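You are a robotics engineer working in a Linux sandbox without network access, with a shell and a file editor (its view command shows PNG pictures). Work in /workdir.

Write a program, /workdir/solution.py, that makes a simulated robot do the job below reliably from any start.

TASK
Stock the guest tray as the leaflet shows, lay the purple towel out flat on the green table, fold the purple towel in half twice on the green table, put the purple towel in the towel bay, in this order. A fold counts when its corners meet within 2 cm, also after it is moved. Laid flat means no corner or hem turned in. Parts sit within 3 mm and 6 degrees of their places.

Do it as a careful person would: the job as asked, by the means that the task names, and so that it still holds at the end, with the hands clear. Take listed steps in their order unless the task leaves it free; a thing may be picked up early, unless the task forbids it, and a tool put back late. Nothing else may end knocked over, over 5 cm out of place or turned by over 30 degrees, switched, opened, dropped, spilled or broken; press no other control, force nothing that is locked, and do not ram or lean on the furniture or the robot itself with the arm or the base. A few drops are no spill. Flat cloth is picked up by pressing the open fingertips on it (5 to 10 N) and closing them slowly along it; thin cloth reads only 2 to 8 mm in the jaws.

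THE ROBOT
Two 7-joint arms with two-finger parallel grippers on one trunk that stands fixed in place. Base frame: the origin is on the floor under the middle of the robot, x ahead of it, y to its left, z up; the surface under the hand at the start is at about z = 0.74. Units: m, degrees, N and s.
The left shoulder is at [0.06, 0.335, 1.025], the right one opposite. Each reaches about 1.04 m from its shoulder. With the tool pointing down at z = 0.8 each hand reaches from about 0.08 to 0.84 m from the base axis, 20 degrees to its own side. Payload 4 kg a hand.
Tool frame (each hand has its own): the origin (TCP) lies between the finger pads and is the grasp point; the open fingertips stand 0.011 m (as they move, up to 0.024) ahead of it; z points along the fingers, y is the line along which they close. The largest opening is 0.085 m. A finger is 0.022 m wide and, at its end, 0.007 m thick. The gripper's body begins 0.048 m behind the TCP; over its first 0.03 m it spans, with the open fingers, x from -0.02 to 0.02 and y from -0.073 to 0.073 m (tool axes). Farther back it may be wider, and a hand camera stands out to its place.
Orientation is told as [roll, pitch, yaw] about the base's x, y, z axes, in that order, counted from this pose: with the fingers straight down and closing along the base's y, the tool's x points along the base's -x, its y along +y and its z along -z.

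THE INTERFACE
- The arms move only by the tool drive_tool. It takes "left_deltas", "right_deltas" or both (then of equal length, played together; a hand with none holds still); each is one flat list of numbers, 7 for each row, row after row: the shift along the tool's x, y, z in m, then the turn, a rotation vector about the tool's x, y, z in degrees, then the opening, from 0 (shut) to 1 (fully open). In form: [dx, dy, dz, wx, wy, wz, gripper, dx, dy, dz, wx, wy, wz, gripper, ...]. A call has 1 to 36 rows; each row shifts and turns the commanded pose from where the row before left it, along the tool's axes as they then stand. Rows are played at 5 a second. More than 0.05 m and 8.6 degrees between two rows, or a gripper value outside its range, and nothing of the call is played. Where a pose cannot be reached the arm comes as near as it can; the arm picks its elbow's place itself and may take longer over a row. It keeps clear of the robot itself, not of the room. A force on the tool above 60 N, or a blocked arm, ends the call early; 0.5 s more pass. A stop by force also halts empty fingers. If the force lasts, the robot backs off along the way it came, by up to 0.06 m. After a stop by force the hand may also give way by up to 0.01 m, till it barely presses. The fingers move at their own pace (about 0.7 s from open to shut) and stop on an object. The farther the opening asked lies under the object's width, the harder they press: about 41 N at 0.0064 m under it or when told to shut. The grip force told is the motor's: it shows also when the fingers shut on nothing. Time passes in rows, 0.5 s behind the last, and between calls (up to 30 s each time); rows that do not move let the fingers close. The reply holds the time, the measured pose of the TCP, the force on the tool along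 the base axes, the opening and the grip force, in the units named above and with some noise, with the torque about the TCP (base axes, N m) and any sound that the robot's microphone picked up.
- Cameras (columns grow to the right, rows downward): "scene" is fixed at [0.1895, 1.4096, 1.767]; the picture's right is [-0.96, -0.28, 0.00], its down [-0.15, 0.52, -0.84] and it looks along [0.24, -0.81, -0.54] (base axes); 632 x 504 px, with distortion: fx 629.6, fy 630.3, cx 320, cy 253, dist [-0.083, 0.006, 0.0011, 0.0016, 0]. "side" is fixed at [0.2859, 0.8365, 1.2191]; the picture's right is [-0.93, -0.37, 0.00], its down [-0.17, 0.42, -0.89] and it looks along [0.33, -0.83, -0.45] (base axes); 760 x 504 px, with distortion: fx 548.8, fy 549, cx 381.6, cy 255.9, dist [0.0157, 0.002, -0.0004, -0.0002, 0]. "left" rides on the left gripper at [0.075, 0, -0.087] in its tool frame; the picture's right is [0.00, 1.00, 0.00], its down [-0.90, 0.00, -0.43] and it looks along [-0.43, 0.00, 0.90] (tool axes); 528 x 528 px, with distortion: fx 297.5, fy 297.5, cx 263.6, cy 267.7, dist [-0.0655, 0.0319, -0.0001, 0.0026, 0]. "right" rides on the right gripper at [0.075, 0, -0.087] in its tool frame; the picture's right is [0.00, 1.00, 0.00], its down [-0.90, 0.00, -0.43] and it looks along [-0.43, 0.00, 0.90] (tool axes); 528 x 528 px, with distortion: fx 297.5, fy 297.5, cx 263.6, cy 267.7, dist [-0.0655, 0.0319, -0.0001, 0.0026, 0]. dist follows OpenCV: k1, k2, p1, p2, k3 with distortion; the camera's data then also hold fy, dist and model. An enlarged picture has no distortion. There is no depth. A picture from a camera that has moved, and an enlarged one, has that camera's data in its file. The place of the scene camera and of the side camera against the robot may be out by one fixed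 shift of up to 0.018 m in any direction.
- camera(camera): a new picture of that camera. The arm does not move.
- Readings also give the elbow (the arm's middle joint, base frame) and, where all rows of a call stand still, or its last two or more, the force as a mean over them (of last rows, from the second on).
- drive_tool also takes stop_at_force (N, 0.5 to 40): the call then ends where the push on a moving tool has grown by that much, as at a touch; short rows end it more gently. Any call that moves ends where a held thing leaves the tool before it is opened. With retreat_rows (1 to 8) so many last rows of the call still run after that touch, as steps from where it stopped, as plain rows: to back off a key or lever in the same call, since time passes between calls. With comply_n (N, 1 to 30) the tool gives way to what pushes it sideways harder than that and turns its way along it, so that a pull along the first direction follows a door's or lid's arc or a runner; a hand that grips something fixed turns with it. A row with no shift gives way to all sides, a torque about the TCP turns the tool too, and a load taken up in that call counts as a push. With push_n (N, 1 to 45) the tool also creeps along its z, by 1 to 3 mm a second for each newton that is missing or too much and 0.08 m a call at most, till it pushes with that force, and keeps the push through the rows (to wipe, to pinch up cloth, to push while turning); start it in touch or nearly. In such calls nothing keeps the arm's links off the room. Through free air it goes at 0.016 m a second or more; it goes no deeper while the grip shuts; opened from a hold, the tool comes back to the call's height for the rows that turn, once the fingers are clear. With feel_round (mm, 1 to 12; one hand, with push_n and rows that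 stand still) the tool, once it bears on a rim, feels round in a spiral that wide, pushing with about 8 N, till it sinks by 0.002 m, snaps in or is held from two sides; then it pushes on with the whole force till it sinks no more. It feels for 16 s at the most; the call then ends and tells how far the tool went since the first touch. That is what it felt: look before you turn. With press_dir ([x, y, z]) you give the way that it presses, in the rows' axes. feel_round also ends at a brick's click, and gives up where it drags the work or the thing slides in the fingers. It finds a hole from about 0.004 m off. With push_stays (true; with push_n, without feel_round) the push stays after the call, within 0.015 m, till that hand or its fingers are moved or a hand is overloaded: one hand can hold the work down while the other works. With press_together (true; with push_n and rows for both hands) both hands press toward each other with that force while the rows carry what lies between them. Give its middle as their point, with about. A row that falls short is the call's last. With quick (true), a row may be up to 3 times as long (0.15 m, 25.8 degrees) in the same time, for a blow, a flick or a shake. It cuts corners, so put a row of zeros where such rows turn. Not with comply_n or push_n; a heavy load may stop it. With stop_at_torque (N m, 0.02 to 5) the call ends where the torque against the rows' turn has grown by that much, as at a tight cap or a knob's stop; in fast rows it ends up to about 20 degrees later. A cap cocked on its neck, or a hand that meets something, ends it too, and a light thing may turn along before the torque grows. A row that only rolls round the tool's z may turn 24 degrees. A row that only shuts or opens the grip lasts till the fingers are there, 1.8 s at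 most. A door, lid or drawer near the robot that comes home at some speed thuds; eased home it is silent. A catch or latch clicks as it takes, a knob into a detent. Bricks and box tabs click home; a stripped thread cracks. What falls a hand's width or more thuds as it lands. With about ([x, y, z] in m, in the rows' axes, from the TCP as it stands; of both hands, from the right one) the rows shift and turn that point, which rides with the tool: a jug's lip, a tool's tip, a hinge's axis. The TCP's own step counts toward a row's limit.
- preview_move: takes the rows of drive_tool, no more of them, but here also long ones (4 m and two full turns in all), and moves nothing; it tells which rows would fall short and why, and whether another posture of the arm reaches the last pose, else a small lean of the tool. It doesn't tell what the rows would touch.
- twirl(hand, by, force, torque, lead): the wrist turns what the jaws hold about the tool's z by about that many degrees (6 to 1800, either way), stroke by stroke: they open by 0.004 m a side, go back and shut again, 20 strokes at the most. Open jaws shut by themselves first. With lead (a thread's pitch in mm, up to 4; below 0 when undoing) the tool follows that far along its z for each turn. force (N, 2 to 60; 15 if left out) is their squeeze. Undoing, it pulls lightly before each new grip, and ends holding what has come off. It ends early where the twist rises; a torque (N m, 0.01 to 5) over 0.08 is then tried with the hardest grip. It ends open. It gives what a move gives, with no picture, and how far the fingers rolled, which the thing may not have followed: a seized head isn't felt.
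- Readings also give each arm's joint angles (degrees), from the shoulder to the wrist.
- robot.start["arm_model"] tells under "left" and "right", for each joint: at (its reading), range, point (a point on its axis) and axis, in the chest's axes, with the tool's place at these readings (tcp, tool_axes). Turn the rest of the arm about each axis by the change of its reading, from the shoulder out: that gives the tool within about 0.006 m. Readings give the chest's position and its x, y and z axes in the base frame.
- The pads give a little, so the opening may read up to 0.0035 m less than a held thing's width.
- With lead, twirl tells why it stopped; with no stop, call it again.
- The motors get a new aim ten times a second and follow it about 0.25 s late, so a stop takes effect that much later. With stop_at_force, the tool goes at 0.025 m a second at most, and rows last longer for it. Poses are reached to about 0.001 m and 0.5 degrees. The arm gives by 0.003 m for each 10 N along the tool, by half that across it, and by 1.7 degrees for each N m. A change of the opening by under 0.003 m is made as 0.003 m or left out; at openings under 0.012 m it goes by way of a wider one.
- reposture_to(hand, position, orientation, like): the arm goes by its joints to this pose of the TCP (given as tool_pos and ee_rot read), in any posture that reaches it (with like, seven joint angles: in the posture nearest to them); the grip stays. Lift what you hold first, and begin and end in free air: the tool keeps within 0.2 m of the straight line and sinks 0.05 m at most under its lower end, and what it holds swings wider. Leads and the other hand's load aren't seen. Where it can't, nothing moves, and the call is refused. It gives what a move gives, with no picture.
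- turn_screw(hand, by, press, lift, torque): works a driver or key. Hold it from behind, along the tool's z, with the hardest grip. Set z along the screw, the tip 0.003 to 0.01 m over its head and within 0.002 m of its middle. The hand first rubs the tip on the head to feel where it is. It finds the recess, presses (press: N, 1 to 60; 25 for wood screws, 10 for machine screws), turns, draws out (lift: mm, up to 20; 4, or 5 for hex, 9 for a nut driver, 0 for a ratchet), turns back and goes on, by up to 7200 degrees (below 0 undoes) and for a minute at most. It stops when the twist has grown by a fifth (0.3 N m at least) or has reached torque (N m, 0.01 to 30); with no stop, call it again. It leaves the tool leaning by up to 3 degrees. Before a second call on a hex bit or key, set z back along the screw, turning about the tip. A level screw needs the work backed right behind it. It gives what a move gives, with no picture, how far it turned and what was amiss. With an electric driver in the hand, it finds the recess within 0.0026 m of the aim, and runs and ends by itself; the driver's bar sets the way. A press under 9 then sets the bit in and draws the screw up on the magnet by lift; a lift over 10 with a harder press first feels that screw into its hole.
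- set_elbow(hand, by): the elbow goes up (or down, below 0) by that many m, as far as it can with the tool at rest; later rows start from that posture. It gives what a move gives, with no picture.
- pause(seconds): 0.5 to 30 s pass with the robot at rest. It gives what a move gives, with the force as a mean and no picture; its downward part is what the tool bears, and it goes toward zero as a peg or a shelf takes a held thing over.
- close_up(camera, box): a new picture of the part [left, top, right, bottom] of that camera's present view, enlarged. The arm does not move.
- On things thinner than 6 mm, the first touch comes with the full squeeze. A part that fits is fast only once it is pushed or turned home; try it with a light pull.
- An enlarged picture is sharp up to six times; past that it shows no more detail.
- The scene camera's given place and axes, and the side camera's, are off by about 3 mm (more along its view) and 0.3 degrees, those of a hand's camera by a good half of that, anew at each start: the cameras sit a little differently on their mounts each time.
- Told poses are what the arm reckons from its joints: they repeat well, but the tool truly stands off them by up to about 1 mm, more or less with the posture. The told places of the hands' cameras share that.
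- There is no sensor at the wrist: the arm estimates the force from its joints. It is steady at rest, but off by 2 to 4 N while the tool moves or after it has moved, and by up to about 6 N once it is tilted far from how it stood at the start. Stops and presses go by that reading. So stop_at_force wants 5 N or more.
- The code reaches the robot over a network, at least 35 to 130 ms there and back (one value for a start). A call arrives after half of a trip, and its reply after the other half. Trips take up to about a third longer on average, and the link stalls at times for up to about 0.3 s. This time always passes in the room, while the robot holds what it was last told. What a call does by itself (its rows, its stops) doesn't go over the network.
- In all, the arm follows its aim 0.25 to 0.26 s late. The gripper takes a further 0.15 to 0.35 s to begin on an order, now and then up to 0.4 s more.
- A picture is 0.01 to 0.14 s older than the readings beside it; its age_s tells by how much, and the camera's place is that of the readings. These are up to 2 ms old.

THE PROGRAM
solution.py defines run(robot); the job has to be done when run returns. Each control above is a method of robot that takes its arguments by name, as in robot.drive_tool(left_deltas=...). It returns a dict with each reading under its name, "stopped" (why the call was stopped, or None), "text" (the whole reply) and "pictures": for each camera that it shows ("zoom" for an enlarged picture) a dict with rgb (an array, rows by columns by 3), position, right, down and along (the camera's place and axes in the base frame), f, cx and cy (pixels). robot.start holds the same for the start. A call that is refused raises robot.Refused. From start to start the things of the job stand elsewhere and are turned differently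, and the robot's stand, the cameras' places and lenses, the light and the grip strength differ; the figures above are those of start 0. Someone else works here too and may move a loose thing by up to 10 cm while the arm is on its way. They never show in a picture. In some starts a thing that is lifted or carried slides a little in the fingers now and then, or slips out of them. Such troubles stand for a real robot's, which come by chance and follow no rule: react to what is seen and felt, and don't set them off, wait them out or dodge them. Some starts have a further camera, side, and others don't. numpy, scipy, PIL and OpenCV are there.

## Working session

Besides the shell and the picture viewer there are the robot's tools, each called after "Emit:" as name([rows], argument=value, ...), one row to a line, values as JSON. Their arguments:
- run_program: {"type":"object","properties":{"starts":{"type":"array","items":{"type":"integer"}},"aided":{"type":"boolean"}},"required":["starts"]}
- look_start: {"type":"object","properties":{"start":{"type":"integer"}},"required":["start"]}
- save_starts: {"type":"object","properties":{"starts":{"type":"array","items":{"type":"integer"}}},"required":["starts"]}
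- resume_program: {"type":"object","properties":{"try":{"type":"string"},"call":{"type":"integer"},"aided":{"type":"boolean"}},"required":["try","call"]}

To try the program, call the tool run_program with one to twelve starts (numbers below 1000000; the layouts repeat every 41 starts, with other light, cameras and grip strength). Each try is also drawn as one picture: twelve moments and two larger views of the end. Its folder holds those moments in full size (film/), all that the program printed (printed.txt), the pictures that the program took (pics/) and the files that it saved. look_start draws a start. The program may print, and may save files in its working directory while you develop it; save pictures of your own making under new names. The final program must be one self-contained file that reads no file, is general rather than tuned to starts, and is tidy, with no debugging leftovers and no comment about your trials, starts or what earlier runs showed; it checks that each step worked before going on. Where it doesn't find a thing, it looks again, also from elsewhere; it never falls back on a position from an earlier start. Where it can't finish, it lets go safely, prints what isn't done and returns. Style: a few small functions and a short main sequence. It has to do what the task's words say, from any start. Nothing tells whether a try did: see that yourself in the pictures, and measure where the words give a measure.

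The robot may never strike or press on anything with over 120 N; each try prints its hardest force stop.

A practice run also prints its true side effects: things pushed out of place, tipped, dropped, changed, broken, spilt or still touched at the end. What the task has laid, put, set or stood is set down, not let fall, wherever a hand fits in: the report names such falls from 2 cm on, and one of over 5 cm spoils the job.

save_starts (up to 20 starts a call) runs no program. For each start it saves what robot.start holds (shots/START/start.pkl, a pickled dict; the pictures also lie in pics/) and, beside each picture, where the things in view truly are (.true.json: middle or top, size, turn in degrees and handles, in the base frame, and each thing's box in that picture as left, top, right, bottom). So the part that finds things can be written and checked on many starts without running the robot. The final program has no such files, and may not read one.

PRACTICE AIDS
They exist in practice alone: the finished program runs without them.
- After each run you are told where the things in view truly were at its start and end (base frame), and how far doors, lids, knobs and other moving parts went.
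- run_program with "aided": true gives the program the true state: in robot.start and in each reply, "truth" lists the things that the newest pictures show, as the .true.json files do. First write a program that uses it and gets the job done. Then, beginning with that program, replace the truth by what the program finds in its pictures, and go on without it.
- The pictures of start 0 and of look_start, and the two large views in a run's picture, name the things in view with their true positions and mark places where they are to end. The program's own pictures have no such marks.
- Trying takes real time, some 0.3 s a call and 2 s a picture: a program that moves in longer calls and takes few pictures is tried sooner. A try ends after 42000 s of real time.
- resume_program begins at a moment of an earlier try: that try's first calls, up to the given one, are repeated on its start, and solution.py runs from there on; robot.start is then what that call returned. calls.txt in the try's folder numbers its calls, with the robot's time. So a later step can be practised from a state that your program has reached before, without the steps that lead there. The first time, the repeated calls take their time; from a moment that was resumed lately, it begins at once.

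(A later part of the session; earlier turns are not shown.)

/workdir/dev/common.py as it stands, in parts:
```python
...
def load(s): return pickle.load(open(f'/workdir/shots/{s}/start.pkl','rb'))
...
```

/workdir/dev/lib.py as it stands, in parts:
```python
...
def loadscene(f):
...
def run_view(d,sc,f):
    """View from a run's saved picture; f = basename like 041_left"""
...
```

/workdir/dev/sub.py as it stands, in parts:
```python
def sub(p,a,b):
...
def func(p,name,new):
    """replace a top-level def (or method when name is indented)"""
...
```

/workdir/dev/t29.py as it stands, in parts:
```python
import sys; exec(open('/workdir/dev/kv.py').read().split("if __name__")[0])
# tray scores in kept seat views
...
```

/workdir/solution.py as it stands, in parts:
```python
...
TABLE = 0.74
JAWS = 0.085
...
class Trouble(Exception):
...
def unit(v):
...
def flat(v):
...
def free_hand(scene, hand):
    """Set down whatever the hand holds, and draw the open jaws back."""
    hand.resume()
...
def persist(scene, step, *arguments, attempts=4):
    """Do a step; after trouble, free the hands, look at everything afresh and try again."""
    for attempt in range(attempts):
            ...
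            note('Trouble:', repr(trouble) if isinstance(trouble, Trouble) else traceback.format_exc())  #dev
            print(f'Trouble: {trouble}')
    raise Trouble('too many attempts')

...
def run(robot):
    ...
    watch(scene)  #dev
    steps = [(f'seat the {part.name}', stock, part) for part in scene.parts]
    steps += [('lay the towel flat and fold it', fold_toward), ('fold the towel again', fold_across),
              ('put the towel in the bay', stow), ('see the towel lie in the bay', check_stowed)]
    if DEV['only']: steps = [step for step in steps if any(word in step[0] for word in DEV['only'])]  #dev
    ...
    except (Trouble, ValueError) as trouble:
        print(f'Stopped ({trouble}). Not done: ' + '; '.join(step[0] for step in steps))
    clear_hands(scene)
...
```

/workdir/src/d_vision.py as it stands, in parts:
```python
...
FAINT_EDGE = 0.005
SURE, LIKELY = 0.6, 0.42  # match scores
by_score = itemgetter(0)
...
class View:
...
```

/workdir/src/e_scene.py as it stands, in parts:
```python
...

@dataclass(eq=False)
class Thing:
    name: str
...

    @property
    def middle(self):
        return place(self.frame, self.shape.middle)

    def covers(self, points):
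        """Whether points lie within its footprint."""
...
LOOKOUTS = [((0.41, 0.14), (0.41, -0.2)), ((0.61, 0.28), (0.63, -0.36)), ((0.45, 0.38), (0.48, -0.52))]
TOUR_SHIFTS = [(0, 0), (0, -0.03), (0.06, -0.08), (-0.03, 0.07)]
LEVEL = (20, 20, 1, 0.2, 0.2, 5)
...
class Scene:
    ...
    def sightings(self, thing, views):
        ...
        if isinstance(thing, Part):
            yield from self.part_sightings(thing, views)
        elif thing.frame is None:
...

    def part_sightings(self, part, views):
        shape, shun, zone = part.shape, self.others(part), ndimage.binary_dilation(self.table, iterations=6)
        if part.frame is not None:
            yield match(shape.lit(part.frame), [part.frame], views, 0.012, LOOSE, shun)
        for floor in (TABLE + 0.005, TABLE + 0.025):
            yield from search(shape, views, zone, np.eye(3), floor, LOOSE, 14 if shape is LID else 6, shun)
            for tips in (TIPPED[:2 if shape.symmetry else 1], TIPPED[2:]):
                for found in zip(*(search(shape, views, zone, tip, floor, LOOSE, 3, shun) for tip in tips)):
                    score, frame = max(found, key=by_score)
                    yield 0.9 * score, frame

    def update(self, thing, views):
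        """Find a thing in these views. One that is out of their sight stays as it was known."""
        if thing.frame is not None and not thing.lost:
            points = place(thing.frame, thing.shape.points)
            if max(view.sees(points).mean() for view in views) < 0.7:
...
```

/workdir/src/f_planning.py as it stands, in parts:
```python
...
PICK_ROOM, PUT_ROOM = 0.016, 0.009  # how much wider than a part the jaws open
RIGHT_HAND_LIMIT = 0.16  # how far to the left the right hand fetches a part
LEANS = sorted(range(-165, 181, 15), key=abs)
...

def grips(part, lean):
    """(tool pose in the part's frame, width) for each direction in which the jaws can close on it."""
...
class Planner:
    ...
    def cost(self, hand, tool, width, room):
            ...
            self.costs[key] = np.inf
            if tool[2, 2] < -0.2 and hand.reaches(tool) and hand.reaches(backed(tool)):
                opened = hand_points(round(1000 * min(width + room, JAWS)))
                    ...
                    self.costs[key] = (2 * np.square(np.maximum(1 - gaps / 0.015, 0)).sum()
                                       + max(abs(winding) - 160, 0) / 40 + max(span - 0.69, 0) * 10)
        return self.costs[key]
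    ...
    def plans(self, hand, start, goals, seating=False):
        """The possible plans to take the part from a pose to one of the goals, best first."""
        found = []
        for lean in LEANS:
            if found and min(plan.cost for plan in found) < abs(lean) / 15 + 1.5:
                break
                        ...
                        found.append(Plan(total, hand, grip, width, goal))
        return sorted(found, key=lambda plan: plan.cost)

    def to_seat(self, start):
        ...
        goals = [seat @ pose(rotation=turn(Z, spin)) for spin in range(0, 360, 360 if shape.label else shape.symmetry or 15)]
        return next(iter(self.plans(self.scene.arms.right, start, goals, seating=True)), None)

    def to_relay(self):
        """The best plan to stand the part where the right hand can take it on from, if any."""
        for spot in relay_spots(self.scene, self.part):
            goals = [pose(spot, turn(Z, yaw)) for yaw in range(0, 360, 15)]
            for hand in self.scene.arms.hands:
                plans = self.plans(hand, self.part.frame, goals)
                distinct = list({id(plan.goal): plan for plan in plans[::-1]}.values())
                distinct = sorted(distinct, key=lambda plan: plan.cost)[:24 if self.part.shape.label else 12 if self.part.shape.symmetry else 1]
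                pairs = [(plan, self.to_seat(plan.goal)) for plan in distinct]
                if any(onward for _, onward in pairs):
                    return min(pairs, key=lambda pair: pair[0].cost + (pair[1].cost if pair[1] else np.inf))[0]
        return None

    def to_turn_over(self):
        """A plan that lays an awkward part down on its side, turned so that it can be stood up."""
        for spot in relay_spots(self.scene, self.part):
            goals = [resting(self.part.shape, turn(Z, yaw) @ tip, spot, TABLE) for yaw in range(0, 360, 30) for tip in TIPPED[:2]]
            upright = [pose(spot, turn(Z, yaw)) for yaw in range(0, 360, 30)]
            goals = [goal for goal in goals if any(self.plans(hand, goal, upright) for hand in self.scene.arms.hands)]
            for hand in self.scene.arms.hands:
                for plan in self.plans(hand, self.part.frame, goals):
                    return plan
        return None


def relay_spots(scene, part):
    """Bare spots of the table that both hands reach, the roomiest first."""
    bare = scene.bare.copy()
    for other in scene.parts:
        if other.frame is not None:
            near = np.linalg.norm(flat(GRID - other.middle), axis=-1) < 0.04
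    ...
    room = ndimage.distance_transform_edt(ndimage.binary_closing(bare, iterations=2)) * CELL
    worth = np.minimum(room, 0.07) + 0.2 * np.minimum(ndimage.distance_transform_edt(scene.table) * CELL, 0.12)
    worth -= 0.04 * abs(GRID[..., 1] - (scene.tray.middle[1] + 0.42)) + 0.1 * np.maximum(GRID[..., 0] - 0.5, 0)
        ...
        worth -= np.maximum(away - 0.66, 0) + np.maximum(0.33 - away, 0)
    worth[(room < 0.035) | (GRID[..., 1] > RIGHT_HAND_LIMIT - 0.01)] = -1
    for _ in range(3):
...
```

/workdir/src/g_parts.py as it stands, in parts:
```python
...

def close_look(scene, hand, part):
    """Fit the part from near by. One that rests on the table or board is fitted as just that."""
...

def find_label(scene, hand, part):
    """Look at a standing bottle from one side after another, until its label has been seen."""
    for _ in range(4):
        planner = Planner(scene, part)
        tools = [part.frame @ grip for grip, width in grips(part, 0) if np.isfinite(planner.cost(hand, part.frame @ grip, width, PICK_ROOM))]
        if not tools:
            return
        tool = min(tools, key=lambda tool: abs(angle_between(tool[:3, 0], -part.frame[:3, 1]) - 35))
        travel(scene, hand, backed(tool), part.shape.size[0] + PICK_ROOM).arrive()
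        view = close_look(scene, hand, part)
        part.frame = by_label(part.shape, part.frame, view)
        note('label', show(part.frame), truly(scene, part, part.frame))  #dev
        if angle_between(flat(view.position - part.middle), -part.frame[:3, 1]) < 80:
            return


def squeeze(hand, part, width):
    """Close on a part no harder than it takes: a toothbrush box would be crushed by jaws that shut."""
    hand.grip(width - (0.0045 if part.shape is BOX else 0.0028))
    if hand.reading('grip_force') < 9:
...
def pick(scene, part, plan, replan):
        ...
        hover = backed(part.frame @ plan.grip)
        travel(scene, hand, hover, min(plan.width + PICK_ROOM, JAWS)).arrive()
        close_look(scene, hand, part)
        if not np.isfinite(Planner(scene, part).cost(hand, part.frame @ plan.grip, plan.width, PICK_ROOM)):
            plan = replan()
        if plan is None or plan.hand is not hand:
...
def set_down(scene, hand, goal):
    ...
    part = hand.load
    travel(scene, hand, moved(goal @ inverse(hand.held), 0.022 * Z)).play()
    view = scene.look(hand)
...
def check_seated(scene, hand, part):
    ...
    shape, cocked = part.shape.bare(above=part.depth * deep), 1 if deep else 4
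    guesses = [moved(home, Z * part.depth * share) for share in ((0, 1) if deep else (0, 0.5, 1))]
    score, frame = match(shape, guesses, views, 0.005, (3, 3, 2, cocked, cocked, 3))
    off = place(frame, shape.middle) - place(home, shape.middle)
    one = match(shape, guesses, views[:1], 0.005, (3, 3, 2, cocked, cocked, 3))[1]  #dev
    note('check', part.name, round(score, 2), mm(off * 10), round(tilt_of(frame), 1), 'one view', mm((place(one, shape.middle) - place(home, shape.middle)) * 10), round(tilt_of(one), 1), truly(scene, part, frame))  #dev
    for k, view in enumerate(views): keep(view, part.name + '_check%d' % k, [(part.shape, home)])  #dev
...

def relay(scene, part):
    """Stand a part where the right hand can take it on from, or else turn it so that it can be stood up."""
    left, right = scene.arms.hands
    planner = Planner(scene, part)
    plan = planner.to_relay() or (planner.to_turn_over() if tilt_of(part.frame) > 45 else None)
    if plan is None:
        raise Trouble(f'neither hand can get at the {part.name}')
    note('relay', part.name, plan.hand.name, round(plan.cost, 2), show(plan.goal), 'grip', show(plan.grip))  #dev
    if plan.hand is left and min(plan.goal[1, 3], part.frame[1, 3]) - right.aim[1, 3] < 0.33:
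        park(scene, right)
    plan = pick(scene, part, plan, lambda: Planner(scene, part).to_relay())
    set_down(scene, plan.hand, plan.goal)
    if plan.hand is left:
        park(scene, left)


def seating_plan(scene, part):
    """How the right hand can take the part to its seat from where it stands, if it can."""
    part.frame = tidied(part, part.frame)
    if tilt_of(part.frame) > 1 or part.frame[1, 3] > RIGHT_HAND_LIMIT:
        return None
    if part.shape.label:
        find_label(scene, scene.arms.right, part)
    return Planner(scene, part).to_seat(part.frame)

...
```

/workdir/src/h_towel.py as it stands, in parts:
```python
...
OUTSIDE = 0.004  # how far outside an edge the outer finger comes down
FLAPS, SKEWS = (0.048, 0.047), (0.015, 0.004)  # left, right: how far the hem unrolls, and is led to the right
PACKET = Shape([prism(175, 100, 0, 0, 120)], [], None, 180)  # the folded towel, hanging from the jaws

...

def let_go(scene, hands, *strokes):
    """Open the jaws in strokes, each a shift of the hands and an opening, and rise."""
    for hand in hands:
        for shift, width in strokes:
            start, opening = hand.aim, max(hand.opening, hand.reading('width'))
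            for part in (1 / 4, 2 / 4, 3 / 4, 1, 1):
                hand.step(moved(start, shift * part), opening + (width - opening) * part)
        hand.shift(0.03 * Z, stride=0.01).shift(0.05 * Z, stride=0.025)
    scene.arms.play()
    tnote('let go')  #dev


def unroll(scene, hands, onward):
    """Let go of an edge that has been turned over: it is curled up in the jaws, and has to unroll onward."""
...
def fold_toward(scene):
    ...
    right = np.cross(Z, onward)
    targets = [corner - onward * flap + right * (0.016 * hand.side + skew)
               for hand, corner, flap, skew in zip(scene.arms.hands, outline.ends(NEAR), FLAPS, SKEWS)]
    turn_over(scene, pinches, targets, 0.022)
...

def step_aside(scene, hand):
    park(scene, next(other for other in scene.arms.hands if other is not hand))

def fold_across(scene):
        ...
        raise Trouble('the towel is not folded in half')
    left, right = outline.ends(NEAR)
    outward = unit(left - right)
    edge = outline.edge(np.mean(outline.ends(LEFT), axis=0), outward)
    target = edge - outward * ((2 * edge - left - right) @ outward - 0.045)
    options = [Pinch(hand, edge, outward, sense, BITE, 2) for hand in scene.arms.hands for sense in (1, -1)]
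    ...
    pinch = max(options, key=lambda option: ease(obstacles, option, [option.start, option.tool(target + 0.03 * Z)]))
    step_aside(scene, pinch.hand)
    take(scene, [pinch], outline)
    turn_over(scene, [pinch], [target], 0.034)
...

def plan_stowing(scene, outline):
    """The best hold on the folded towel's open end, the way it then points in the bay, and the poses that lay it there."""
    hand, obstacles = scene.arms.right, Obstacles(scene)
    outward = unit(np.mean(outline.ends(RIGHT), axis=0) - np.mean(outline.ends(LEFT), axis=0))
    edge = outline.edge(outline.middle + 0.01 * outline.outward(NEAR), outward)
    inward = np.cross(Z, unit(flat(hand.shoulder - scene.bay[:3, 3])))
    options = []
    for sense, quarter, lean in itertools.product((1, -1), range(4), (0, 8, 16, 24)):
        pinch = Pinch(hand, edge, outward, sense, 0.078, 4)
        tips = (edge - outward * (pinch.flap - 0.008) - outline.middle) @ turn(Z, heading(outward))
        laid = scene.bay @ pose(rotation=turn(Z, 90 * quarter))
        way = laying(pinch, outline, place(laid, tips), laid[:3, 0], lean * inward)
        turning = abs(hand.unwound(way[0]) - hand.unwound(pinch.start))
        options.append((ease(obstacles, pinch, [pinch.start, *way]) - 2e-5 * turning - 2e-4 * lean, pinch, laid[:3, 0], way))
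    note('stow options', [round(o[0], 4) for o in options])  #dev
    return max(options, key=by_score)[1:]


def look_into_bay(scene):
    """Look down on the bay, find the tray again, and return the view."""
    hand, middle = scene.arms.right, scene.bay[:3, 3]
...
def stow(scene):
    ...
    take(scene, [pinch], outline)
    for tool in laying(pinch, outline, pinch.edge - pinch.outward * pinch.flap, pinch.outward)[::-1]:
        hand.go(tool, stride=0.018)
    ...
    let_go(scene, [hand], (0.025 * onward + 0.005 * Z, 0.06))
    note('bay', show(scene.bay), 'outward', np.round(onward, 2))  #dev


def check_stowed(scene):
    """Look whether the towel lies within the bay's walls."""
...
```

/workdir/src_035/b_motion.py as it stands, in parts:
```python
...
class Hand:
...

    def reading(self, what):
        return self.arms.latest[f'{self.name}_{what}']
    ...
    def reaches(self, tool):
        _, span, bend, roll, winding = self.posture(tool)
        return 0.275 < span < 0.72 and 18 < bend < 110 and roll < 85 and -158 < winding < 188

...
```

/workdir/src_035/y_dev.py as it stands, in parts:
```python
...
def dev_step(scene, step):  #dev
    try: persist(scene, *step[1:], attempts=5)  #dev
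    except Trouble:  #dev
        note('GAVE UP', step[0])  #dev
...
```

```bash
cd /workdir && cp -r src src_036 && cat > /tmp/p1.py <<'E'
import sys; sys.path.insert(0,'/workdir/dev')
from sub import *
# ---- motion
sub('b_motion.py',"-158 < winding < 188","-158 < winding < 178")
sub('b_motion.py','''    def reading(self, what):''','''    @property
    def other(self):
        return self.arms.hands[self.side > 0]

    def reading(self, what):''')
# ---- vision
sub('d_vision.py',"SURE, LIKELY = 0.6, 0.42  # match scores","SURE, LIKELY = 0.74, 0.42  # match scores")
# ---- scene
func('e_scene.py','    part_sightings','''
    def part_sightings(self, part, views):
        """The scores favour the place where the part was, and an upright attitude."""
        shape, shun, zone = part.shape, self.others(part), ndimage.binary_dilation(self.table, iterations=6)
        if not part.lost:
            score, frame = match(shape.lit(part.frame), [part.frame], views, 0.012, LOOSE, shun)
            yield score * (1.25 if score > 0.55 else 1), frame
        for floor, handicap in ((TABLE + 0.005, 1), (TABLE + 0.025, 0.95)):
            for score, frame in search(shape, views, zone, np.eye(3), floor, LOOSE, 14 if shape is LID else 6, shun):
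                yield handicap * score, frame
            for tips in (TIPPED[:2 if shape.symmetry else 1], TIPPED[2:]):
                for found in zip(*(search(shape, views, zone, tip, floor, LOOSE, 3, shun) for tip in tips)):
                    score, frame = max(found, key=by_score)
                    yield 0.9 * handicap * score, frame
''')
sub('e_scene.py','''TOUR_SHIFTS =''','''PARKING = {'left': (0.45, 0.38), 'right': (0.48, -0.52)}
TOUR_SHIFTS =''')
# ---- planning
sub('f_planning.py',"RIGHT_HAND_LIMIT = 0.16  # how far to the left the right hand fetches a part","APART = 0.21  # how far a working hand keeps from the parked one")
sub('f_planning.py','''            if tool[2, 2] < -0.2 and hand.reaches(tool) and hand.reaches(backed(tool)):''','''            if tool[2, 2] < -0.45 and keeps_its_side(hand, tool) and hand.reaches(tool) and hand.reaches(backed(tool)):''')
sub('f_planning.py',"max(abs(winding) - 160, 0) / 40","max(abs(winding) - 150, 0) / 30")
sub('f_planning.py','''@dataclass
class Plan:''','''def keeps_its_side(hand, tool):
    ends = place(tool, [0 * Z, -WRIST_TO_TOOL * Z])
    return (hand.side * (ends[:, 1] - PARKING[hand.other.name][1])).min() > APART


def park(scene, hand):
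    spot = scene.lookout(hand, PARKING[hand.name])
    if not np.allclose(hand.aim, spot, atol=0.02):
        travel(scene, hand, spot, JAWS)
    hand.arrive()


@dataclass
class Plan:''')
func('f_planning.py','    to_turn_over','''
    def to_turn_over(self):
        """The best plan to lay an awkward part down on its side, turned so that it can be stood up, if any."""
        hands, shape = self.scene.arms.hands, self.part.shape
        for spot in relay_spots(self.scene, self.part):
            upright = [pose(spot, turn(Z, yaw)) for yaw in range(0, 360, 45)]
            options = []
            for yaw, tip in itertools.product(range(0, 360, 30), TIPPED[:2 if shape.symmetry else 1]):
                goals = [resting(shape, turn(Z, yaw) @ tip @ turn(Z, roll), spot, TABLE)
                         for roll in range(0, 360, 180 if shape.symmetry else 30)]
                there = cheapest(plan for hand in hands for plan in self.plans(hand, self.part.frame, goals))
                onward = there and cheapest(plan for hand in hands for plan in self.plans(hand, there.goal, upright))
                options += [(there.cost + onward.cost, there)] if onward else []
            if options:
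                return min(options, key=by_score)[1]
        return None
''')
sub('f_planning.py','''def grips(part, lean):''','''def cheapest(plans):
    return min(plans, key=lambda plan: plan.cost, default=None)


def grips(part, lean):''')
sub('f_planning.py','''        return next(iter(self.plans(self.scene.arms.right, start, goals, seating=True)), None)''','''        return cheapest(self.plans(self.scene.arms.right, start, goals, seating=True))''')
sub('f_planning.py','''        """The possible plans to take the part from a pose to one of the goals, best first."""''','''        """The possible plans to take the part from a pose to one of the goals."""''')
sub('f_planning.py',"if found and min(plan.cost for plan in found) < abs(lean) / 15 + 1.5:","if found and cheapest(found).cost < abs(lean) / 15 + 1.5:")
sub('f_planning.py',"        return sorted(found, key=lambda plan: plan.cost)","        return found")
func('f_planning.py','    to_relay','''
    def to_relay(self):
        """The best plan to stand the part where the right hand can take it on from, if any."""
        shape = self.part.shape
        for spot, hand in itertools.product(relay_spots(self.scene, self.part), self.scene.arms.hands):
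            goals = [pose(spot, turn(Z, yaw)) for yaw in range(0, 360, 15)]
            plans = self.plans(hand, self.part.frame, goals)
            best = [cheapest(plan for plan in plans if plan.goal is goal) for goal in goals]
            best = sorted(filter(None, best), key=lambda plan: plan.cost)[:24 if shape.label else 12 if shape.symmetry else 1]
            options = [(plan.cost + onward.cost, plan) for plan in best if (onward := self.to_seat(plan.goal))]
            if options:
                return min(options, key=by_score)[1]
        return None
''')
sub('f_planning.py',"worth = np.minimum(room, 0.07) + 0.2 * np.minimum(ndimage.distance_transform_edt(scene.table) * CELL, 0.12)","worth = np.minimum(room, 0.055) + 0.3 * np.minimum(ndimage.distance_transform_edt(scene.table) * CELL, 0.15)")
sub('f_planning.py',"(GRID[..., 1] > RIGHT_HAND_LIMIT - 0.01)","(GRID[..., 1] > PARKING['left'][1] - APART - 0.02)")
# ---- parts
func('g_parts.py','close_look','''
def either_way_up(scene, part, view):
    """The fit of the part near where it was, end for end if that matches better."""
    shape, fits = part.shape.bare(), []
    ends = (0,) if part.shape in (BOX, SOAP) else (0, 180)
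    for guess, end in zip(rocked(shape, part.frame, np.outer(ends, part.frame[:3, 1])), ends):
        score, frame = match(shape, [guess], [view], 0.012, LOOSE, scene.others(part))
        fits.append((score + 0.06 * outline(shape, frame, view)[2].any() - 0.03 * bool(end), score, frame))
    note('close', part.name, [round(f[1], 2) for f in fits], show(max(fits, key=by_score)[2]))  #dev
    return max(fits, key=by_score)[1:]


def close_look(scene, hand, part, tool, opening):
    """Hover at a pose and fit the part from there. One that rests on the table or board is fitted as just that."""
    park(scene, hand.other)
    travel(scene, hand, tool, min(opening, JAWS)).arrive()
    view, shape = scene.look(hand), part.shape.bare()
    score, frame = either_way_up(scene, part, view)
    middle = place(frame, shape.middle)
    floor = TABLE + (BOARD.size[2] if scene.board.covers(middle) else 0)
    rolls = (0, 90) if shape.symmetry and lies(frame) else (0,)
    levels = [resting(shape, levelled(frame[:3, :3] @ turn(Z, roll)), middle, floor) for roll in rolls]
    level_score, level = match(shape, levels, [view], 0.008, (5, 5, 0.1, 0.1, 0.1, 10))
    note('  level', round(level_score, 2), show(level), truly(scene, part, level))  #dev
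    if level_score > score - 0.06:
        score, frame = level_score, level
    keep(view, part.name + '_close', [(part.shape, frame)])  #dev
    part.lost = score < (SURE if shape.label else 0.5)
    if part.lost:
        raise Trouble(f'the {part.name} is no longer where it was')
    part.frame = tidied(part, frame)
    return view
''')
func('g_parts.py','find_label','''
def find_label(scene, hand, part):
    """Look at a standing bottle from one side after another; tells whether its label has been seen."""
    for _ in range(4):
        planner = Planner(scene, part)
        tools = [part.frame @ grip for grip, width in grips(part, 0)
                 if np.isfinite(planner.cost(hand, part.frame @ grip, width, PICK_ROOM))]
        if not tools:
            break
        tool = min(tools, key=lambda tool: abs(angle_between(tool[:3, 0], -part.frame[:3, 1]) - 35))
        view = close_look(scene, hand, part, backed(tool), part.shape.size[0] + PICK_ROOM)
        if tilt_of(part.frame) > 1:
            break
        part.frame = by_label(part.shape, part.frame, view)
        note('label', show(part.frame), truly(scene, part, part.frame))  #dev
        if angle_between(flat(view.position - part.middle), -part.frame[:3, 1]) < 80:
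            return True
    return False
''')
sub('g_parts.py','''        travel(scene, hand, hover, min(plan.width + PICK_ROOM, JAWS)).arrive()
        close_look(scene, hand, part)
        if not np.isfinite(Planner(scene, part).cost(hand, part.frame @ plan.grip, plan.width, PICK_ROOM)):
            plan = replan()''','''        expected = part.frame
        close_look(scene, hand, part, hover, plan.width + PICK_ROOM)
        if angle_between(expected[:3, 2], part.frame[:3, 2]) > 45:
            raise Trouble(f'the {part.name} lies the other way round')
        if np.isinf(Planner(scene, part).cost(hand, part.frame @ plan.grip, plan.width, PICK_ROOM)):
            plan = replan()''')
sub('g_parts.py',"travel(scene, hand, moved(goal @ inverse(hand.held), 0.022 * Z)).play()","travel(scene, hand, moved(goal @ inverse(hand.held), 0.022 * Z)).arrive()")
sub('g_parts.py','''    guesses = [moved(home, Z * part.depth * share) for share in ((0, 1) if deep else (0, 0.5, 1))]
    score, frame = match(shape, guesses, views, 0.005, (3, 3, 2, cocked, cocked, 3))
''','''    score, frame = match(shape, [home], views, 0.003, (2, 2, 0.5, 0.5, 0.5, 3))
    perched = [moved(home, Z * part.depth * share) for share in ((0, 1) if deep else (0, 0.5, 1))]
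    rival = match(shape, perched, views, 0.005, (3, 3, 2, cocked, cocked, 3))
    note('check seated/free', round(score, 2), round(rival[0], 2))  #dev
    if rival[0] > score + 0.06:
        score, frame = rival
''')
sub('g_parts.py','''    one = match(shape, guesses, views[:1], 0.005, (3, 3, 2, cocked, cocked, 3))[1]  #dev
''','')
sub('g_parts.py',''' 'one view', mm((place(one, shape.middle) - place(home, shape.middle)) * 10), round(tilt_of(one), 1),''','')
func('g_parts.py','park','')
func('g_parts.py','relay','''
def relay(scene, part):
    """Stand a part where the right hand can take it on from, or else turn it so that it can be stood up."""
    def choose():
        planner = Planner(scene, part)
        return planner.to_relay() or (planner.to_turn_over() if tilt_of(part.frame) > 45 else None)

    plan = choose()
    if plan is None:
        raise Trouble(f'neither hand can get at the {part.name}')
    note('relay', part.name, plan.hand.name, round(plan.cost, 2), show(plan.goal), 'grip', show(plan.grip))  #dev
    plan = pick(scene, part, plan, choose)
    set_down(scene, plan.hand, plan.goal)
''')
func('g_parts.py','seating_plan','''
def seating_plan(scene, part):
    """How the right hand can take the part to its seat from where it stands, if it can."""
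    part.frame = tidied(part, part.frame)
    if tilt_of(part.frame) > 1 or part.shape.label and not find_label(scene, scene.arms.right, part):
        return None
    return Planner(scene, part).to_seat(part.frame)
''')
sub('g_parts.py','''    left, right = scene.arms.hands
    scene.update(part, [scene.look(left)])
''','''    left, right = scene.arms.hands
    scene.update(part, [scene.look(left)])
''')
# ---- towel
sub('h_towel.py',"FLAPS, SKEWS = (0.048, 0.047), (0.015, 0.004)  # left, right: how far the hem unrolls, and is led to the right","FLAP = 0.045  # how far a pinched edge unrolls when it is let go\nSKEWS = (0.015, 0.004)  # how far the left and the right corner are led to the right in the first fold")
sub('h_towel.py','''    targets = [corner - onward * flap + right * (0.016 * hand.side + skew)
               for hand, corner, flap, skew in zip(scene.arms.hands, outline.ends(NEAR), FLAPS, SKEWS)]''','''    targets = [corner - onward * FLAP + right * (0.016 * hand.side + skew)
               for hand, corner, skew in zip(scene.arms.hands, outline.ends(NEAR), SKEWS)]''')
sub('h_towel.py','''    left, right = outline.ends(NEAR)
    outward = unit(left - right)
    edge = outline.edge(np.mean(outline.ends(LEFT), axis=0), outward)
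    target = edge - outward * ((2 * edge - left - right) @ outward - 0.045)''','''    outward = np.cross(outline.outward(NEAR), Z)
    left, right = (outline.edge(corner - 0.012 * outline.outward(NEAR), outward * side)
                   for corner, side in zip(outline.ends(NEAR), (1, -1)))
    edge = outline.edge(np.mean(outline.ends(LEFT), axis=0), outward)
    target = edge - outward * ((2 * edge - left - right) @ outward - FLAP + 0.002)''')
func('h_towel.py','step_aside','')
sub('h_towel.py',"    step_aside(scene, pinch.hand)\n","    park(scene, pinch.hand.other)\n")
func('h_towel.py','let_go','''
def let_go(scene, hands, *strokes):
    """Open the jaws in strokes, each a shift of the hands and an opening, and rise."""
    for hand in hands:
        for shift, width in strokes:
            start, opening = hand.aim, max(hand.opening, hand.reading('width'))
            for part in (1 / 4, 2 / 4, 3 / 4, 1, 1):
                hand.step(within_reach(hand, moved(start, shift * part)), opening + (width - opening) * part)
        for rise, stride in ((0.03, 0.01), (0.05, 0.025)):
            hand.go(within_reach(hand, moved(hand.aim, rise * Z)), stride=stride)
    scene.arms.play()
    tnote('let go')  #dev
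''')
func('h_towel.py','laying','''
def laying(pinch, outline, tips, outward):
    """The poses that lay the hanging towel down till the fingertips are over a point, and what their leans cost."""
    hanging = (pinch.edge - outline.edge(pinch.edge, -pinch.outward)) @ pinch.outward - pinch.flap
    yaw, way, cost = heading(outward) + 90 * pinch.sense, [], 0
    for ahead, height in [(-hanging, hanging + 0.05), (-hanging, hanging + 0.02), (-0.03, 0.045), (0, 0.02)]:
        for awkwardness, along, across in LAYING_LEANS:
            lean = along * np.cross(Z, outward) + across * outward
            tool = backed(tool_pose(tips + outward * ahead + Z * height, yaw, lean), tip_ahead(0))
            if pinch.hand.reaches(tool):
                break
        way.append(tool)
        cost += awkwardness
    return way, cost
''')
func('h_towel.py','plan_stowing','''
def plan_stowing(scene, outline):
    """The best hold on the folded towel's open end, the way it then points in the bay, and the poses that lay it there."""
    hand, obstacles = scene.arms.right, Obstacles(scene)
    outward = unit(np.mean(outline.ends(RIGHT), axis=0) - np.mean(outline.ends(LEFT), axis=0))
    edge = outline.edge(outline.middle + 0.01 * outline.outward(NEAR), outward)
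    options = []
    for sense, quarter in itertools.product((1, -1), range(4)):
        pinch = Pinch(hand, edge, outward, sense, 0.078, 4)
        tips = (edge - outward * (pinch.flap - 0.008) - outline.middle) @ turn(Z, heading(outward))
        laid = scene.bay @ pose(rotation=turn(Z, 90 * quarter))
        way, leaning = laying(pinch, outline, place(laid, tips), laid[:3, 0])
        turning = abs(hand.unwound(way[0]) - hand.unwound(pinch.start))
        options.append((ease(obstacles, pinch, [pinch.start, *way]) - 2e-5 * turning - 5e-5 * leaning, pinch, laid[:3, 0], way))
    note('stow options', [round(float(o[0]), 4) for o in options], [np.int32(yaw_and_lean(t)[1] @ pose(rotation=turn(Z, heading(max(options, key=by_score)[2])))[:3, :2]).tolist() for t in max(options, key=by_score)[3]])  #dev
    if np.isinf(max(options, key=by_score)[0]):
        raise Trouble('the hand cannot bring the towel to the bay')
    return max(options, key=by_score)[1:]
''')
sub('h_towel.py',"PACKET = Shape(","""LAYING_LEANS = sorted((max(along - 10, 2 * (10 - along)) + 3 * abs(across), along, across)
                      for along in range(-20, 41, 5) for across in range(-18, 19, 6))
PACKET = Shape(""")
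func('h_towel.py','look_into_bay','''
def lies_in_bay(scene):
    """Look down on the bay, find the tray again, and tell whether the towel lies within the bay's walls."""
    hand, middle = scene.arms.right, scene.bay[:3, 3]
    travel(scene, hand, within_reach(hand, tool_pose(middle + 0.28 * Z, heading(middle - hand.shoulder))), JAWS).arrive()
    view = scene.look(hand)
    sight_tray(scene, view, BAY, 0.3)
    if sample(view.coloured(TOWEL_COLOUR), view.project(place(scene.bay, loop(150, 150, 40, 15)))).mean() < 0.3:
        return False
    scene.map_table([view])
    outline = trace(scene, [view], 0.02)
    tnote('stowed', outline, [view])  #dev
    note('in bay', mm(place(inverse(scene.bay), outline.rim).min(0)), mm(place(inverse(scene.bay), outline.rim).max(0)))  #dev
    if abs(place(inverse(scene.bay), outline.rim)).max() > 0.106:
        raise Trouble('the towel lies over the wall of the bay')
    return True
''')
sub('h_towel.py',"    look_into_bay(scene)\n    outline = look_at_towel(scene, 4)","    if lies_in_bay(scene):\n        return\n    outline = look_at_towel(scene, 4)")
sub('h_towel.py',"    step_aside(scene, hand)\n","    park(scene, hand.other)\n")
sub('h_towel.py',"pinch.edge - pinch.outward * pinch.flap, pinch.outward)[::-1]:","pinch.edge - pinch.outward * pinch.flap, pinch.outward)[0][::-1]:")
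sub('h_towel.py','''np.round(onward, 2))  #dev
''','''np.round(onward, 2))  #dev
    if not lies_in_bay(scene):
        raise Trouble('the towel has not reached the bay')
''')
func('h_towel.py','check_stowed','')
E
python3 /tmp/p1.py && cat > src/z_main.py <<'E'


# ---------------------------------------------------------------- the job

def free_hand(scene, hand):
    """Set down whatever the hand holds, and draw the open jaws back."""
    with suppress(Trouble):
        hand.resume()
        hand.arrive()
    for _ in range(2):
        if hand.holds() and isinstance(hand.load, Part):
            with suppress(Trouble):
                put_aside(scene, hand)
                hand.play()
    if hand.holds():
        hand.shift(Z * (TABLE - hand.aim[2, 3]), stride=0.004).play(stop_at_force=6)
    if hand.load:
        hand.load.frame, hand.load.lost, hand.load = None, True, None
    if hand.aim[2, 3] < 1:
        hand.grip(max(hand.reading('width') + PUT_ROOM, 0.025))
        hand.go(within_reach(hand, backed(hand.aim, 0.05)), stride=0.02).play()


def free_hands(scene):
    for hand in scene.arms.hands:
        with suppress(Trouble):
            free_hand(scene, hand)


def persist(scene, attempts, step, *arguments):
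    """Do a step; after trouble, free the hands, look at everything afresh and try again."""
    for attempt in range(attempts):
        try:
            if attempt:
                free_hands(scene)
                scene.survey(scene.tour())
                dump(scene)  #dev
            return step(scene, *arguments)
        except (Trouble, ValueError) as trouble:
            note('Trouble:', repr(trouble) if isinstance(trouble, Trouble) else traceback.format_exc())  #dev
            print(f'Trouble: {trouble}')
    raise Trouble('too many attempts')


def run(robot):
    scene = Scene(Arms(robot))
    watch(scene)  #dev
    steps = [(f'seat the {part.name}', 12, stock, part) for part in scene.parts]
    steps += [('lay the towel flat and fold it', 4, fold_toward), ('fold the towel again', 4, fold_across),
              ('put the towel in the bay', 4, stow)]
    if DEV['only']: steps = [step for step in steps if any(word in step[0] for word in DEV['only'])]  #dev
    steps = [(step[0], min(step[1], DEV['attempts']), *step[2:]) for step in steps]  #dev
    try:
        scene.settle_in()
        dump(scene)  #dev
        while steps:
            persist(scene, *steps[0][1:])
            steps.pop(0)
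    except (Trouble, ValueError) as trouble:
        print(f'Stopped ({trouble}). Not done: ' + '; '.join(step[0] for step in steps))
    free_hands(scene)
    for hand in scene.arms.hands:
        with suppress(Trouble):
            park(scene, hand)
    note('end')  #dev
E
python3 - <<'E'
import sys; sys.path.insert(0,'/workdir/dev')
from sub import *
func('y_dev.py','dev_step','')
E
tail -3 src/y_dev.py | cut -c1-100; ./build.sh && grep -n "RIGHT_HAND\|look_into_bay\|step_aside\|check_stowed" solution.py; timeout 550 python3 dev/t27.py
```

```text
                arms.call('drive_tool', **{hand.name + '_deltas': [float(v) for r in rows for v in r
                note('INJECT slip', hand.load.name, 'row', k, show(hand.aim @ hand.held)); raise Tro
def mm(a): return np.int32(np.round(np.array(a) * 1000)).tolist()  #dev
1897 solution.py
0 cup [564.6  403.92 746.34] yaw 5.14 tilt 0.00 ('left', np.float64(0.39)) 0.4 0.5
0 lid [407.01 394.25 750.11] yaw 5.87 tilt 0.00 ('left', np.float64(0.04)) 0.67 0.5
0 toothbrush box [647.69 360.42 747.36] yaw 89.83 tilt 0.00 ('left', np.float64(0.11)) 0.48 0.2
0 toothbrush box [650.24 420.45 746.82] yaw 87.79 tilt 0.00 ('left', np.float64(0.11)) 1.55 0.2
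0 soap dish [365.12 254.55 745.99] yaw 49.63 tilt 4.91 ('left', np.float64(1.21)) 3.34 0.3
0 soap [490.93 306.15 747.58] yaw 87.96 tilt 0.00 ('left', np.float64(0.29)) 2.64 0.3
0 shampoo [640.4  285.77 747.69] yaw 1.91 tilt 0.00 ('left', np.float64(0.04)) 0.67 0.4
0 body wash [570.49 288.25 748.34] yaw 2.92 tilt 0.00 ('left', np.float64(0.28)) 1.55 0.6
13 cup [356.29 397.99 743.99] yaw 0.08 tilt 9.23 ('left', np.float64(1.13)) 0.28 0.5
13 lid [462.67 382.29 749.18] yaw 4.38 tilt 0.00 ('left', np.float64(0.04)) 0.55 0.6
13 toothbrush box [638.11 393.55 748.16] yaw 87.53 tilt 0.00 ('left', np.float64(0.11)) 0.34 0.2
13 toothbrush box [634.41 333.44 746.79] yaw 86.69 tilt 0.00 ('left', np.float64(0.11)) 1.16 0.2
13 soap dish [371.71 281.58 746.75] yaw 162.05 tilt 0.00 ('left', np.float64(1.59)) 3.24 0.4
13 soap [477.59 281.36 747.67] yaw 87.33 tilt 0.00 ('left', np.float64(0.29)) 2.5 0.5
13 shampoo [688.43 240.9  742.26] yaw -0.86 tilt 0.00 ('left', np.float64(0.2)) 0.54 0.6
13 body wash [556.36 262.79 748.64] yaw -1.22 tilt 0.00 ('left', np.float64(0.12)) 1.54 0.6
20 cup [574.97 330.38 746.5 ] yaw -2.77 tilt 8.48 ('left', np.float64(0.08)) 0.52 0.6
20 lid [477.8  329.35 749.75] yaw 0.62 tilt 0.00 ('left', np.float64(0.01)) 0.79 0.6
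20 toothbrush box [649.41 275.96 746.05] yaw 84.84 tilt 0.00 ('left', np.float64(0.11)) 0.63 0.2
20 toothbrush box [654.55 335.65 744.98] yaw 86.71 tilt 0.00 ('left', np.float64(0.11)) 2.45 0.3
20 soap dish [365.72 345.51 746.41] yaw 115.70 tilt 5.37 ('left', np.float64(2.12)) 3.52 0.5
20 soap [368.67 209.82 746.85] yaw 5.15 tilt 9.93 ('left', np.float64(1.23)) 2.75 0.4
20 shampoo [638.87 201.26 746.37] yaw -1.42 tilt 0.00 ('left', np.float64(0.02)) 0.79 0.4
20 body wash [404.36 259.84 748.99] yaw -0.59 tilt 0.00 ('left', np.float64(0.02)) 2.25 0.5
10 cup [407.91 239.7  746.92] yaw -3.19 tilt 0.00 ('left', np.float64(0.02)) 0.37 0.5
10 lid [500.31 225.8  747.52] yaw -0.05 tilt 0.00 ('left', np.float64(0.01)) 0.64 0.6
10 toothbrush box [677.23 190.13 745.82] yaw 90.61 tilt 0.00 ('left', np.float64(0.11)) 0.46 0.2
10 toothbrush box [675.12 250.44 745.96] yaw 91.15 tilt 0.00 ('left', np.float64(0.11)) 1.34 0.2
10 soap dish [419.88 126.56 746.45] yaw 133.69 tilt 0.00 ('left', np.float64(0.58)) 3.36 0.3
10 soap [523.81 125.88 746.1 ] yaw 91.57 tilt 0.00 ('left', np.float64(0.21)) 2.62 0.3
10 shampoo [674.36 114.72 745.56] yaw -0.42 tilt 0.00 ('left', np.float64(0.09)) 0.63 0.5
10 body wash [604.32 113.04 746.19] yaw -3.89 tilt 0.00 ('left', np.float64(0.09)) 1.53 0.7
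cup [521.27 175.9  768.  ] yaw 40.00 tilt 90.00 relay ('left', np.float64(8.61)) turn None 0.4
cup [525.9  228.73 768.  ] yaw -50.00 tilt 90.00 relay ('left', np.float64(4.62)) turn None 0.3
cup [550. 200. 815.] yaw 40.00 tilt 180.00 relay None turn ('left', np.float64(7.2)) 1.4
lid [539.28 191.   769.  ] yaw 40.00 tilt 90.00 relay None turn ('left', np.float64(3.81)) 1.0
lid [541.   210.72 769.  ] yaw -50.00 tilt 90.00 relay ('left', np.float64(3.6)) turn None 0.3
lid [550. 200. 768.] yaw 40.00 tilt 180.00 relay None turn ('left', np.float64(7.51)) 1.5
toothbrush box [488.72 148.58 752.  ] yaw 40.00 tilt 90.00 relay None turn ('left', np.float64(5.03)) 0.4
toothbrush box [498.58 261.28 749.  ] yaw 40.00 tilt 90.00 relay ('left', np.float64(5.1)) turn None 0.1
toothbrush box [550. 200. 900.] yaw 40.00 tilt 180.00 relay None turn ('left', np.float64(7.88)) 0.4
soap dish [543.11 194.21 777.  ] yaw 40.00 tilt 90.00 relay None turn ('left', np.float64(4.71)) 0.5
soap dish [544.21 206.89 765.  ] yaw 40.00 tilt 90.00 relay None turn ('left', np.float64(3.22)) 0.5
soap dish [550. 200. 758.] yaw 40.00 tilt 180.00 relay None turn ('left', np.float64(8.64)) 0.4
soap [540.81 192.29 771.  ] yaw 40.00 tilt 90.00 relay None turn ('left', np.float64(3.81)) 0.4
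soap [542.29 209.19 759.  ] yaw 40.00 tilt 90.00 relay ('left', np.float64(4.62)) turn None 0.1
soap [550. 200. 764.] yaw 40.00 tilt 180.00 relay None turn ('left', np.float64(7.47)) 0.4
shampoo [517.06 172.36 755.  ] yaw 40.00 tilt 90.00 relay None turn ('left', np.float64(4.68)) 1.1
shampoo [522.36 232.94 755.  ] yaw -50.00 tilt 90.00 relay ('left', np.float64(4.44)) turn None 0.2
shampoo [550. 200. 826.] yaw 40.00 tilt 180.00 relay None turn ('left', np.float64(7.65)) 1.5
```

```bash
cd /workdir && cat > dev/t33.py <<'E'
# offline re-survey of all tours in some runs
import sys; sys.path.insert(0,'dev')
from lib import *
import os
for f in sys.argv[1:]:
    d=os.path.dirname(f); n=int(os.path.basename(f)[1:4]); sc=loadscene(f); old={p:p.frame for p in sc.parts}
    D=pickle.load(open(f,'rb')); T=[t for _,ts in D['all'] for t in ts or [] if 'centre' in t]
    pics=sorted(p for p in glob.glob(d+'/pics/*.json') if 'true' not in p and ('left' in p or 'right' in p))
    calls=[l for l in open(d+'/calls.txt')]
    cams=[i for i,l in enumerate(calls) if 'camera' in l]
    k=sum(1 for i in cams if int(calls[i].split()[0].rstrip(':.'))<=n)
    names=[os.path.basename(p)[:-5] for p in pics if not os.path.basename(p).startswith('000')][k-6:k]
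    views=[run_view(d,sc,x) for x in names]
    todo=[p for p in sc.parts if not p.seated]
    for p in todo: p.lost=True; p.frame=None
    out=[]; t0=time.time()
    for p in todo:
        t=time.time(); s,F=best_of(sc.sightings(p,views)); p.lost=s<LIKELY; p.frame=F
        m=place(F,p.shape.middle); ts=[t for t in T if 'size' in t and abs(t['size'][0]-p.shape.size[0])<0.0016 and abs(t['size'][2]-p.shape.size[2])<0.002]
        tt=min(ts,key=lambda t:distance(m,t['centre'])); e=distance(m,tt['centre'])*1000
        out.append('%s %.2f %.0fmm t%.0f/%.0f %.0fs%s'%(p.name[:5],s,e,tilt_of(F),tt['tilt'],time.time()-t,' !!!' if e>9 or abs(tilt_of(F)-tt['tilt'])>25 else ''))
    print(f[5:],' | '.join(out),flush=True)
E
head -14 runs/036_start7/calls.txt | cut -c1-80; ls runs/036_start7/pics | head -24 | tr '\n' ' '; ls runs/036_start*/s*.pkl | tr '\n' ' '; timeout 200 python3 dev/t33.py runs/036_start7/s011.pkl runs/036_start7/s396.pkl
```

```text
1 1.5 s reposture_to
2 4.5 s reposture_to
3 5.5 s drive_tool
4 5.7 s camera
5 5.8 s camera
6 8.2 s drive_tool
7 8.4 s camera
8 8.5 s camera
9 10.4 s drive_tool
10 10.5 s camera
11 10.7 s camera
12 19.5 s camera
13 22.5 s drive_tool
14 22.6 s camera
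000_left.json 000_left.png 000_right.json 000_right.png 000_scene.json 000_scene.png 000_side.json 000_side.png 005_left.json 005_left.png 006_right.json 006_right.png 008_left.json 008_left.png 009_right.json 009_right.png 011_left.json 011_left.png 013_right.json 013_right.png 014_left.json 014_left.png 017_left.json 017_left.png runs/036_start10/s011.pkl runs/036_start10/s029.pkl runs/036_start10/s187.pkl runs/036_start15/s011.pkl runs/036_start15/s299.pkl runs/036_start15/s401.pkl runs/036_start15/s422.pkl runs/036_start2/s011.pkl runs/036_start2/s331.pkl runs/036_start24/s011.pkl runs/036_start24/s025.pkl runs/036_start24/s284.pkl runs/036_start27/s011.pkl runs/036_start27/s029.pkl runs/036_start27/s043.pkl runs/036_start27/s077.pkl runs/036_start27/s177.pkl runs/036_start3/s011.pkl runs/036_start7/s011.pkl runs/036_start7/s025.pkl runs/036_start7/s043.pkl runs/036_start7/s268.pkl runs/036_start7/s286.pkl runs/036_start7/s304.pkl runs/036_start7/s318.pkl runs/036_start7/s332.pkl runs/036_start7/s396.pkl runs/036_start7/s435.pkl runs/036_start7/s485.pkl 036_start7/s011.pkl cup 0.83 4mm t8/0 0s | lid 0.78 3mm t20/19 0s | tooth 0.80 2mm t0/0 0s | tooth 0.79 1mm t0/0 0s | soap  0.84 2mm t10/9 0s | soap 0.95 1mm t1/0 0s | shamp 0.76 2mm t1/0 0s | body  0.80 2mm t0/0 0s
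036_start7/s396.pkl shamp 0.80 2mm t1/0 1s | body  0.81 2mm t0/0 0s
```

```bash
cd /workdir && timeout 560 python3 dev/t33.py runs/036_start{10,24,27,3,2,15}/s0*.pkl runs/036_start10/s187.pkl runs/036_start27/s177.pkl runs/036_start24/s284.pkl runs/036_start7/s{025,043,268,286,435,485}.pkl runs/035_start{0,11,13,20}/s011.pkl 2>&1 | cut -c1-260
```

```text
036_start10/s011.pkl cup 0.77 3mm t1/0 1s | lid 0.82 3mm t1/0 0s | tooth 0.80 2mm t1/0 0s | tooth 0.79 2mm t0/0 0s | soap  0.81 1mm t3/0 1s | soap 0.93 2mm t3/0 0s | shamp 0.73 3mm t1/0 3s | body  0.83 2mm t0/0 0s
036_start10/s029.pkl cup 0.75 2mm t1/0 1s | lid 0.83 2mm t1/0 0s | tooth 0.79 3mm t2/0 0s | tooth 0.80 3mm t1/0 0s | soap  0.79 1mm t3/0 1s | soap 0.94 2mm t2/0 0s | shamp 0.78 2mm t0/0 0s | body  0.84 1mm t0/0 0s
036_start24/s011.pkl cup 0.81 1mm t1/0 0s | lid 0.82 2mm t3/0 1s | tooth 0.84 3mm t1/0 0s | tooth 0.82 3mm t0/0 0s | soap  0.83 2mm t10/7 0s | soap 0.94 1mm t1/0 0s | shamp 0.71 2mm t1/0 2s | body  0.82 3mm t0/0 0s
036_start24/s025.pkl cup 0.83 2mm t6/0 0s | lid 0.81 2mm t3/0 1s | tooth 0.78 3mm t1/0 0s | tooth 0.77 4mm t3/0 0s | soap  0.81 2mm t6/7 0s | soap 0.94 2mm t2/0 0s | shamp 0.71 2mm t1/0 2s | body  0.62 2mm t1/0 2s
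036_start27/s011.pkl cup 0.70 5mm t6/0 8s | lid 0.84 5mm t2/0 0s | tooth 0.83 3mm t0/0 1s | tooth 0.79 3mm t0/0 1s | soap  0.83 2mm t12/0 1s | soap 0.93 3mm t2/0 0s | shamp 0.66 2mm t1/0 2s | body  0.75 3mm t1/0 0s
036_start27/s029.pkl cup 0.68 6mm t81/91 6s | lid 0.84 6mm t2/0 1s | tooth 0.82 3mm t0/0 1s | tooth 0.76 3mm t0/0 1s | soap  0.75 2mm t15/0 1s | soap 0.79 3mm t4/0 0s | shamp 0.66 3mm t0/0 2s | body  0.74 10mm t180/0 1s !!!
036_start27/s043.pkl cup 0.33 365mm t102/91 7s !!! | lid 0.83 6mm t2/0 0s | tooth 0.82 2mm t0/0 1s | tooth 0.76 2mm t0/0 1s | soap  0.57 904mm t91/0 10s !!! | soap 0.95 5mm t3/0 0s | shamp 0.71 3mm t0/0 2s | body  0.72 4mm t0/0 3s
036_start27/s077.pkl cup 0.70 2mm t1/0 6s | lid 0.83 6mm t2/0 0s | tooth 0.81 4mm t1/0 1s | tooth 0.79 3mm t0/0 1s | soap  0.84 1mm t9/0 0s | soap 0.88 3mm t2/0 0s | shamp 0.70 3mm t0/0 3s | body  0.76 3mm t1/0 0s
036_start3/s011.pkl cup 0.85 2mm t1/0 0s | lid 0.75 4mm t7/12 0s | tooth 0.81 2mm t0/0 0s | tooth 0.79 2mm t1/0 0s | soap  0.82 2mm t8/7 0s | soap 0.91 2mm t3/0 0s | shamp 0.78 1mm t0/0 0s | body  0.77 2mm t0/0 0s
036_start2/s011.pkl cup 0.78 1mm t0/0 0s | lid 0.82 1mm t0/0 0s | tooth 0.83 1mm t0/0 1s | tooth 0.82 1mm t0/0 1s | soap  0.81 1mm t1/0 0s | soap 0.92 1mm t6/0 0s | shamp 0.77 1mm t0/0 0s | body  0.80 1mm t0/0 0s
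036_start15/s011.pkl cup 0.84 5mm t8/0 0s | lid 0.83 2mm t2/0 1s | tooth 0.79 1mm t0/0 0s | tooth 0.80 1mm t0/0 0s | soap  0.81 1mm t8/7 1s | soap 0.94 1mm t1/0 0s | shamp 0.78 1mm t0/0 0s | body  0.78 1mm t0/0 0s
036_start10/s187.pkl soap  0.84 1mm t1/0 1s | soap 0.95 2mm t0/0 0s | shamp 0.73 2mm t1/0 2s | body  0.76 1mm t1/0 0s
036_start27/s177.pkl tooth 0.79 4mm t84/98 5s | soap  0.81 2mm t6/0 1s | soap 0.88 4mm t0/0 0s | shamp 0.65 2mm t2/0 2s | body  0.75 4mm t1/0 0s
036_start24/s284.pkl body  0.81 2mm t0/0 0s
036_start7/s025.pkl cup 0.85 4mm t8/0 0s | lid 0.78 3mm t20/19 1s | tooth 0.85 2mm t2/0 0s | tooth 0.78 1mm t0/0 0s | soap  0.85 2mm t10/9 0s | soap 0.95 1mm t1/0 0s | shamp 0.77 2mm t1/0 0s | body  0.76 1mm t0/0 0s
036_start7/s043.pkl cup 0.66 1mm t1/0 8s | lid 0.76 2mm t20/19 1s | tooth 0.79 1mm t0/0 0s | tooth 0.79 1mm t0/0 0s | soap  0.85 2mm t9/9 0s | soap 0.84 1mm t1/0 0s | shamp 0.77 2mm t1/0 0s | body  0.66 2mm t0/0 2s
036_start7/s268.pkl soap 0.77 20mm t15/0 0s !!! | shamp 0.77 2mm t1/0 0s | body  0.86 3mm t0/0 0s
036_start7/s286.pkl soap 0.82 12mm t12/0 0s !!! | shamp 0.75 2mm t1/0 0s | body  0.78 2mm t0/0 0s
036_start7/s435.pkl shamp 0.77 1mm t179/180 1s | body  0.76 2mm t0/0 0s
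036_start7/s485.pkl body  0.76 2mm t91/90 2s
035_start0/s011.pkl cup 0.79 3mm t1/0 0s | lid 0.81 3mm t2/0 1s | tooth 0.81 2mm t0/0 0s | tooth 0.80 1mm t0/0 0s | soap  0.85 2mm t6/8 0s | soap 0.94 1mm t2/0 0s | shamp 0.77 1mm t0/0 0s | body  0.74 2mm t0/0 0s
035_start11/s011.pkl cup 0.81 2mm t1/0 0s | lid 0.82 3mm t1/0 1s | tooth 0.80 4mm t1/0 1s | tooth 0.79 4mm t0/0 1s | soap  0.85 2mm t2/0 0s | soap 0.94 4mm t6/0 0s | shamp 0.77 4mm t90/90 1s | body  0.73 9mm t179/0 3s !!!
035_start13/s011.pkl cup 0.74 2mm t10/11 8s | lid 0.82 1mm t1/0 0s | tooth 0.81 2mm t0/0 0s | tooth 0.81 1mm t0/0 0s | soap  0.84 3mm t1/0 0s | soap 0.94 1mm t2/0 0s | shamp 0.82 1mm t1/0 0s | body  0.68 1mm t1/0 2s
035_start20/s011.pkl cup 0.83 4mm t9/0 0s | lid 0.83 4mm t5/0 1s | tooth 0.80 4mm t1/0 0s | tooth 0.78 3mm t1/0 0s | soap  0.84 4mm t7/7 0s | soap 0.94 3mm t7/10 0s | shamp 0.78 3mm t0/0 0s | body  0.76 10mm t179/0 1s !!!
```

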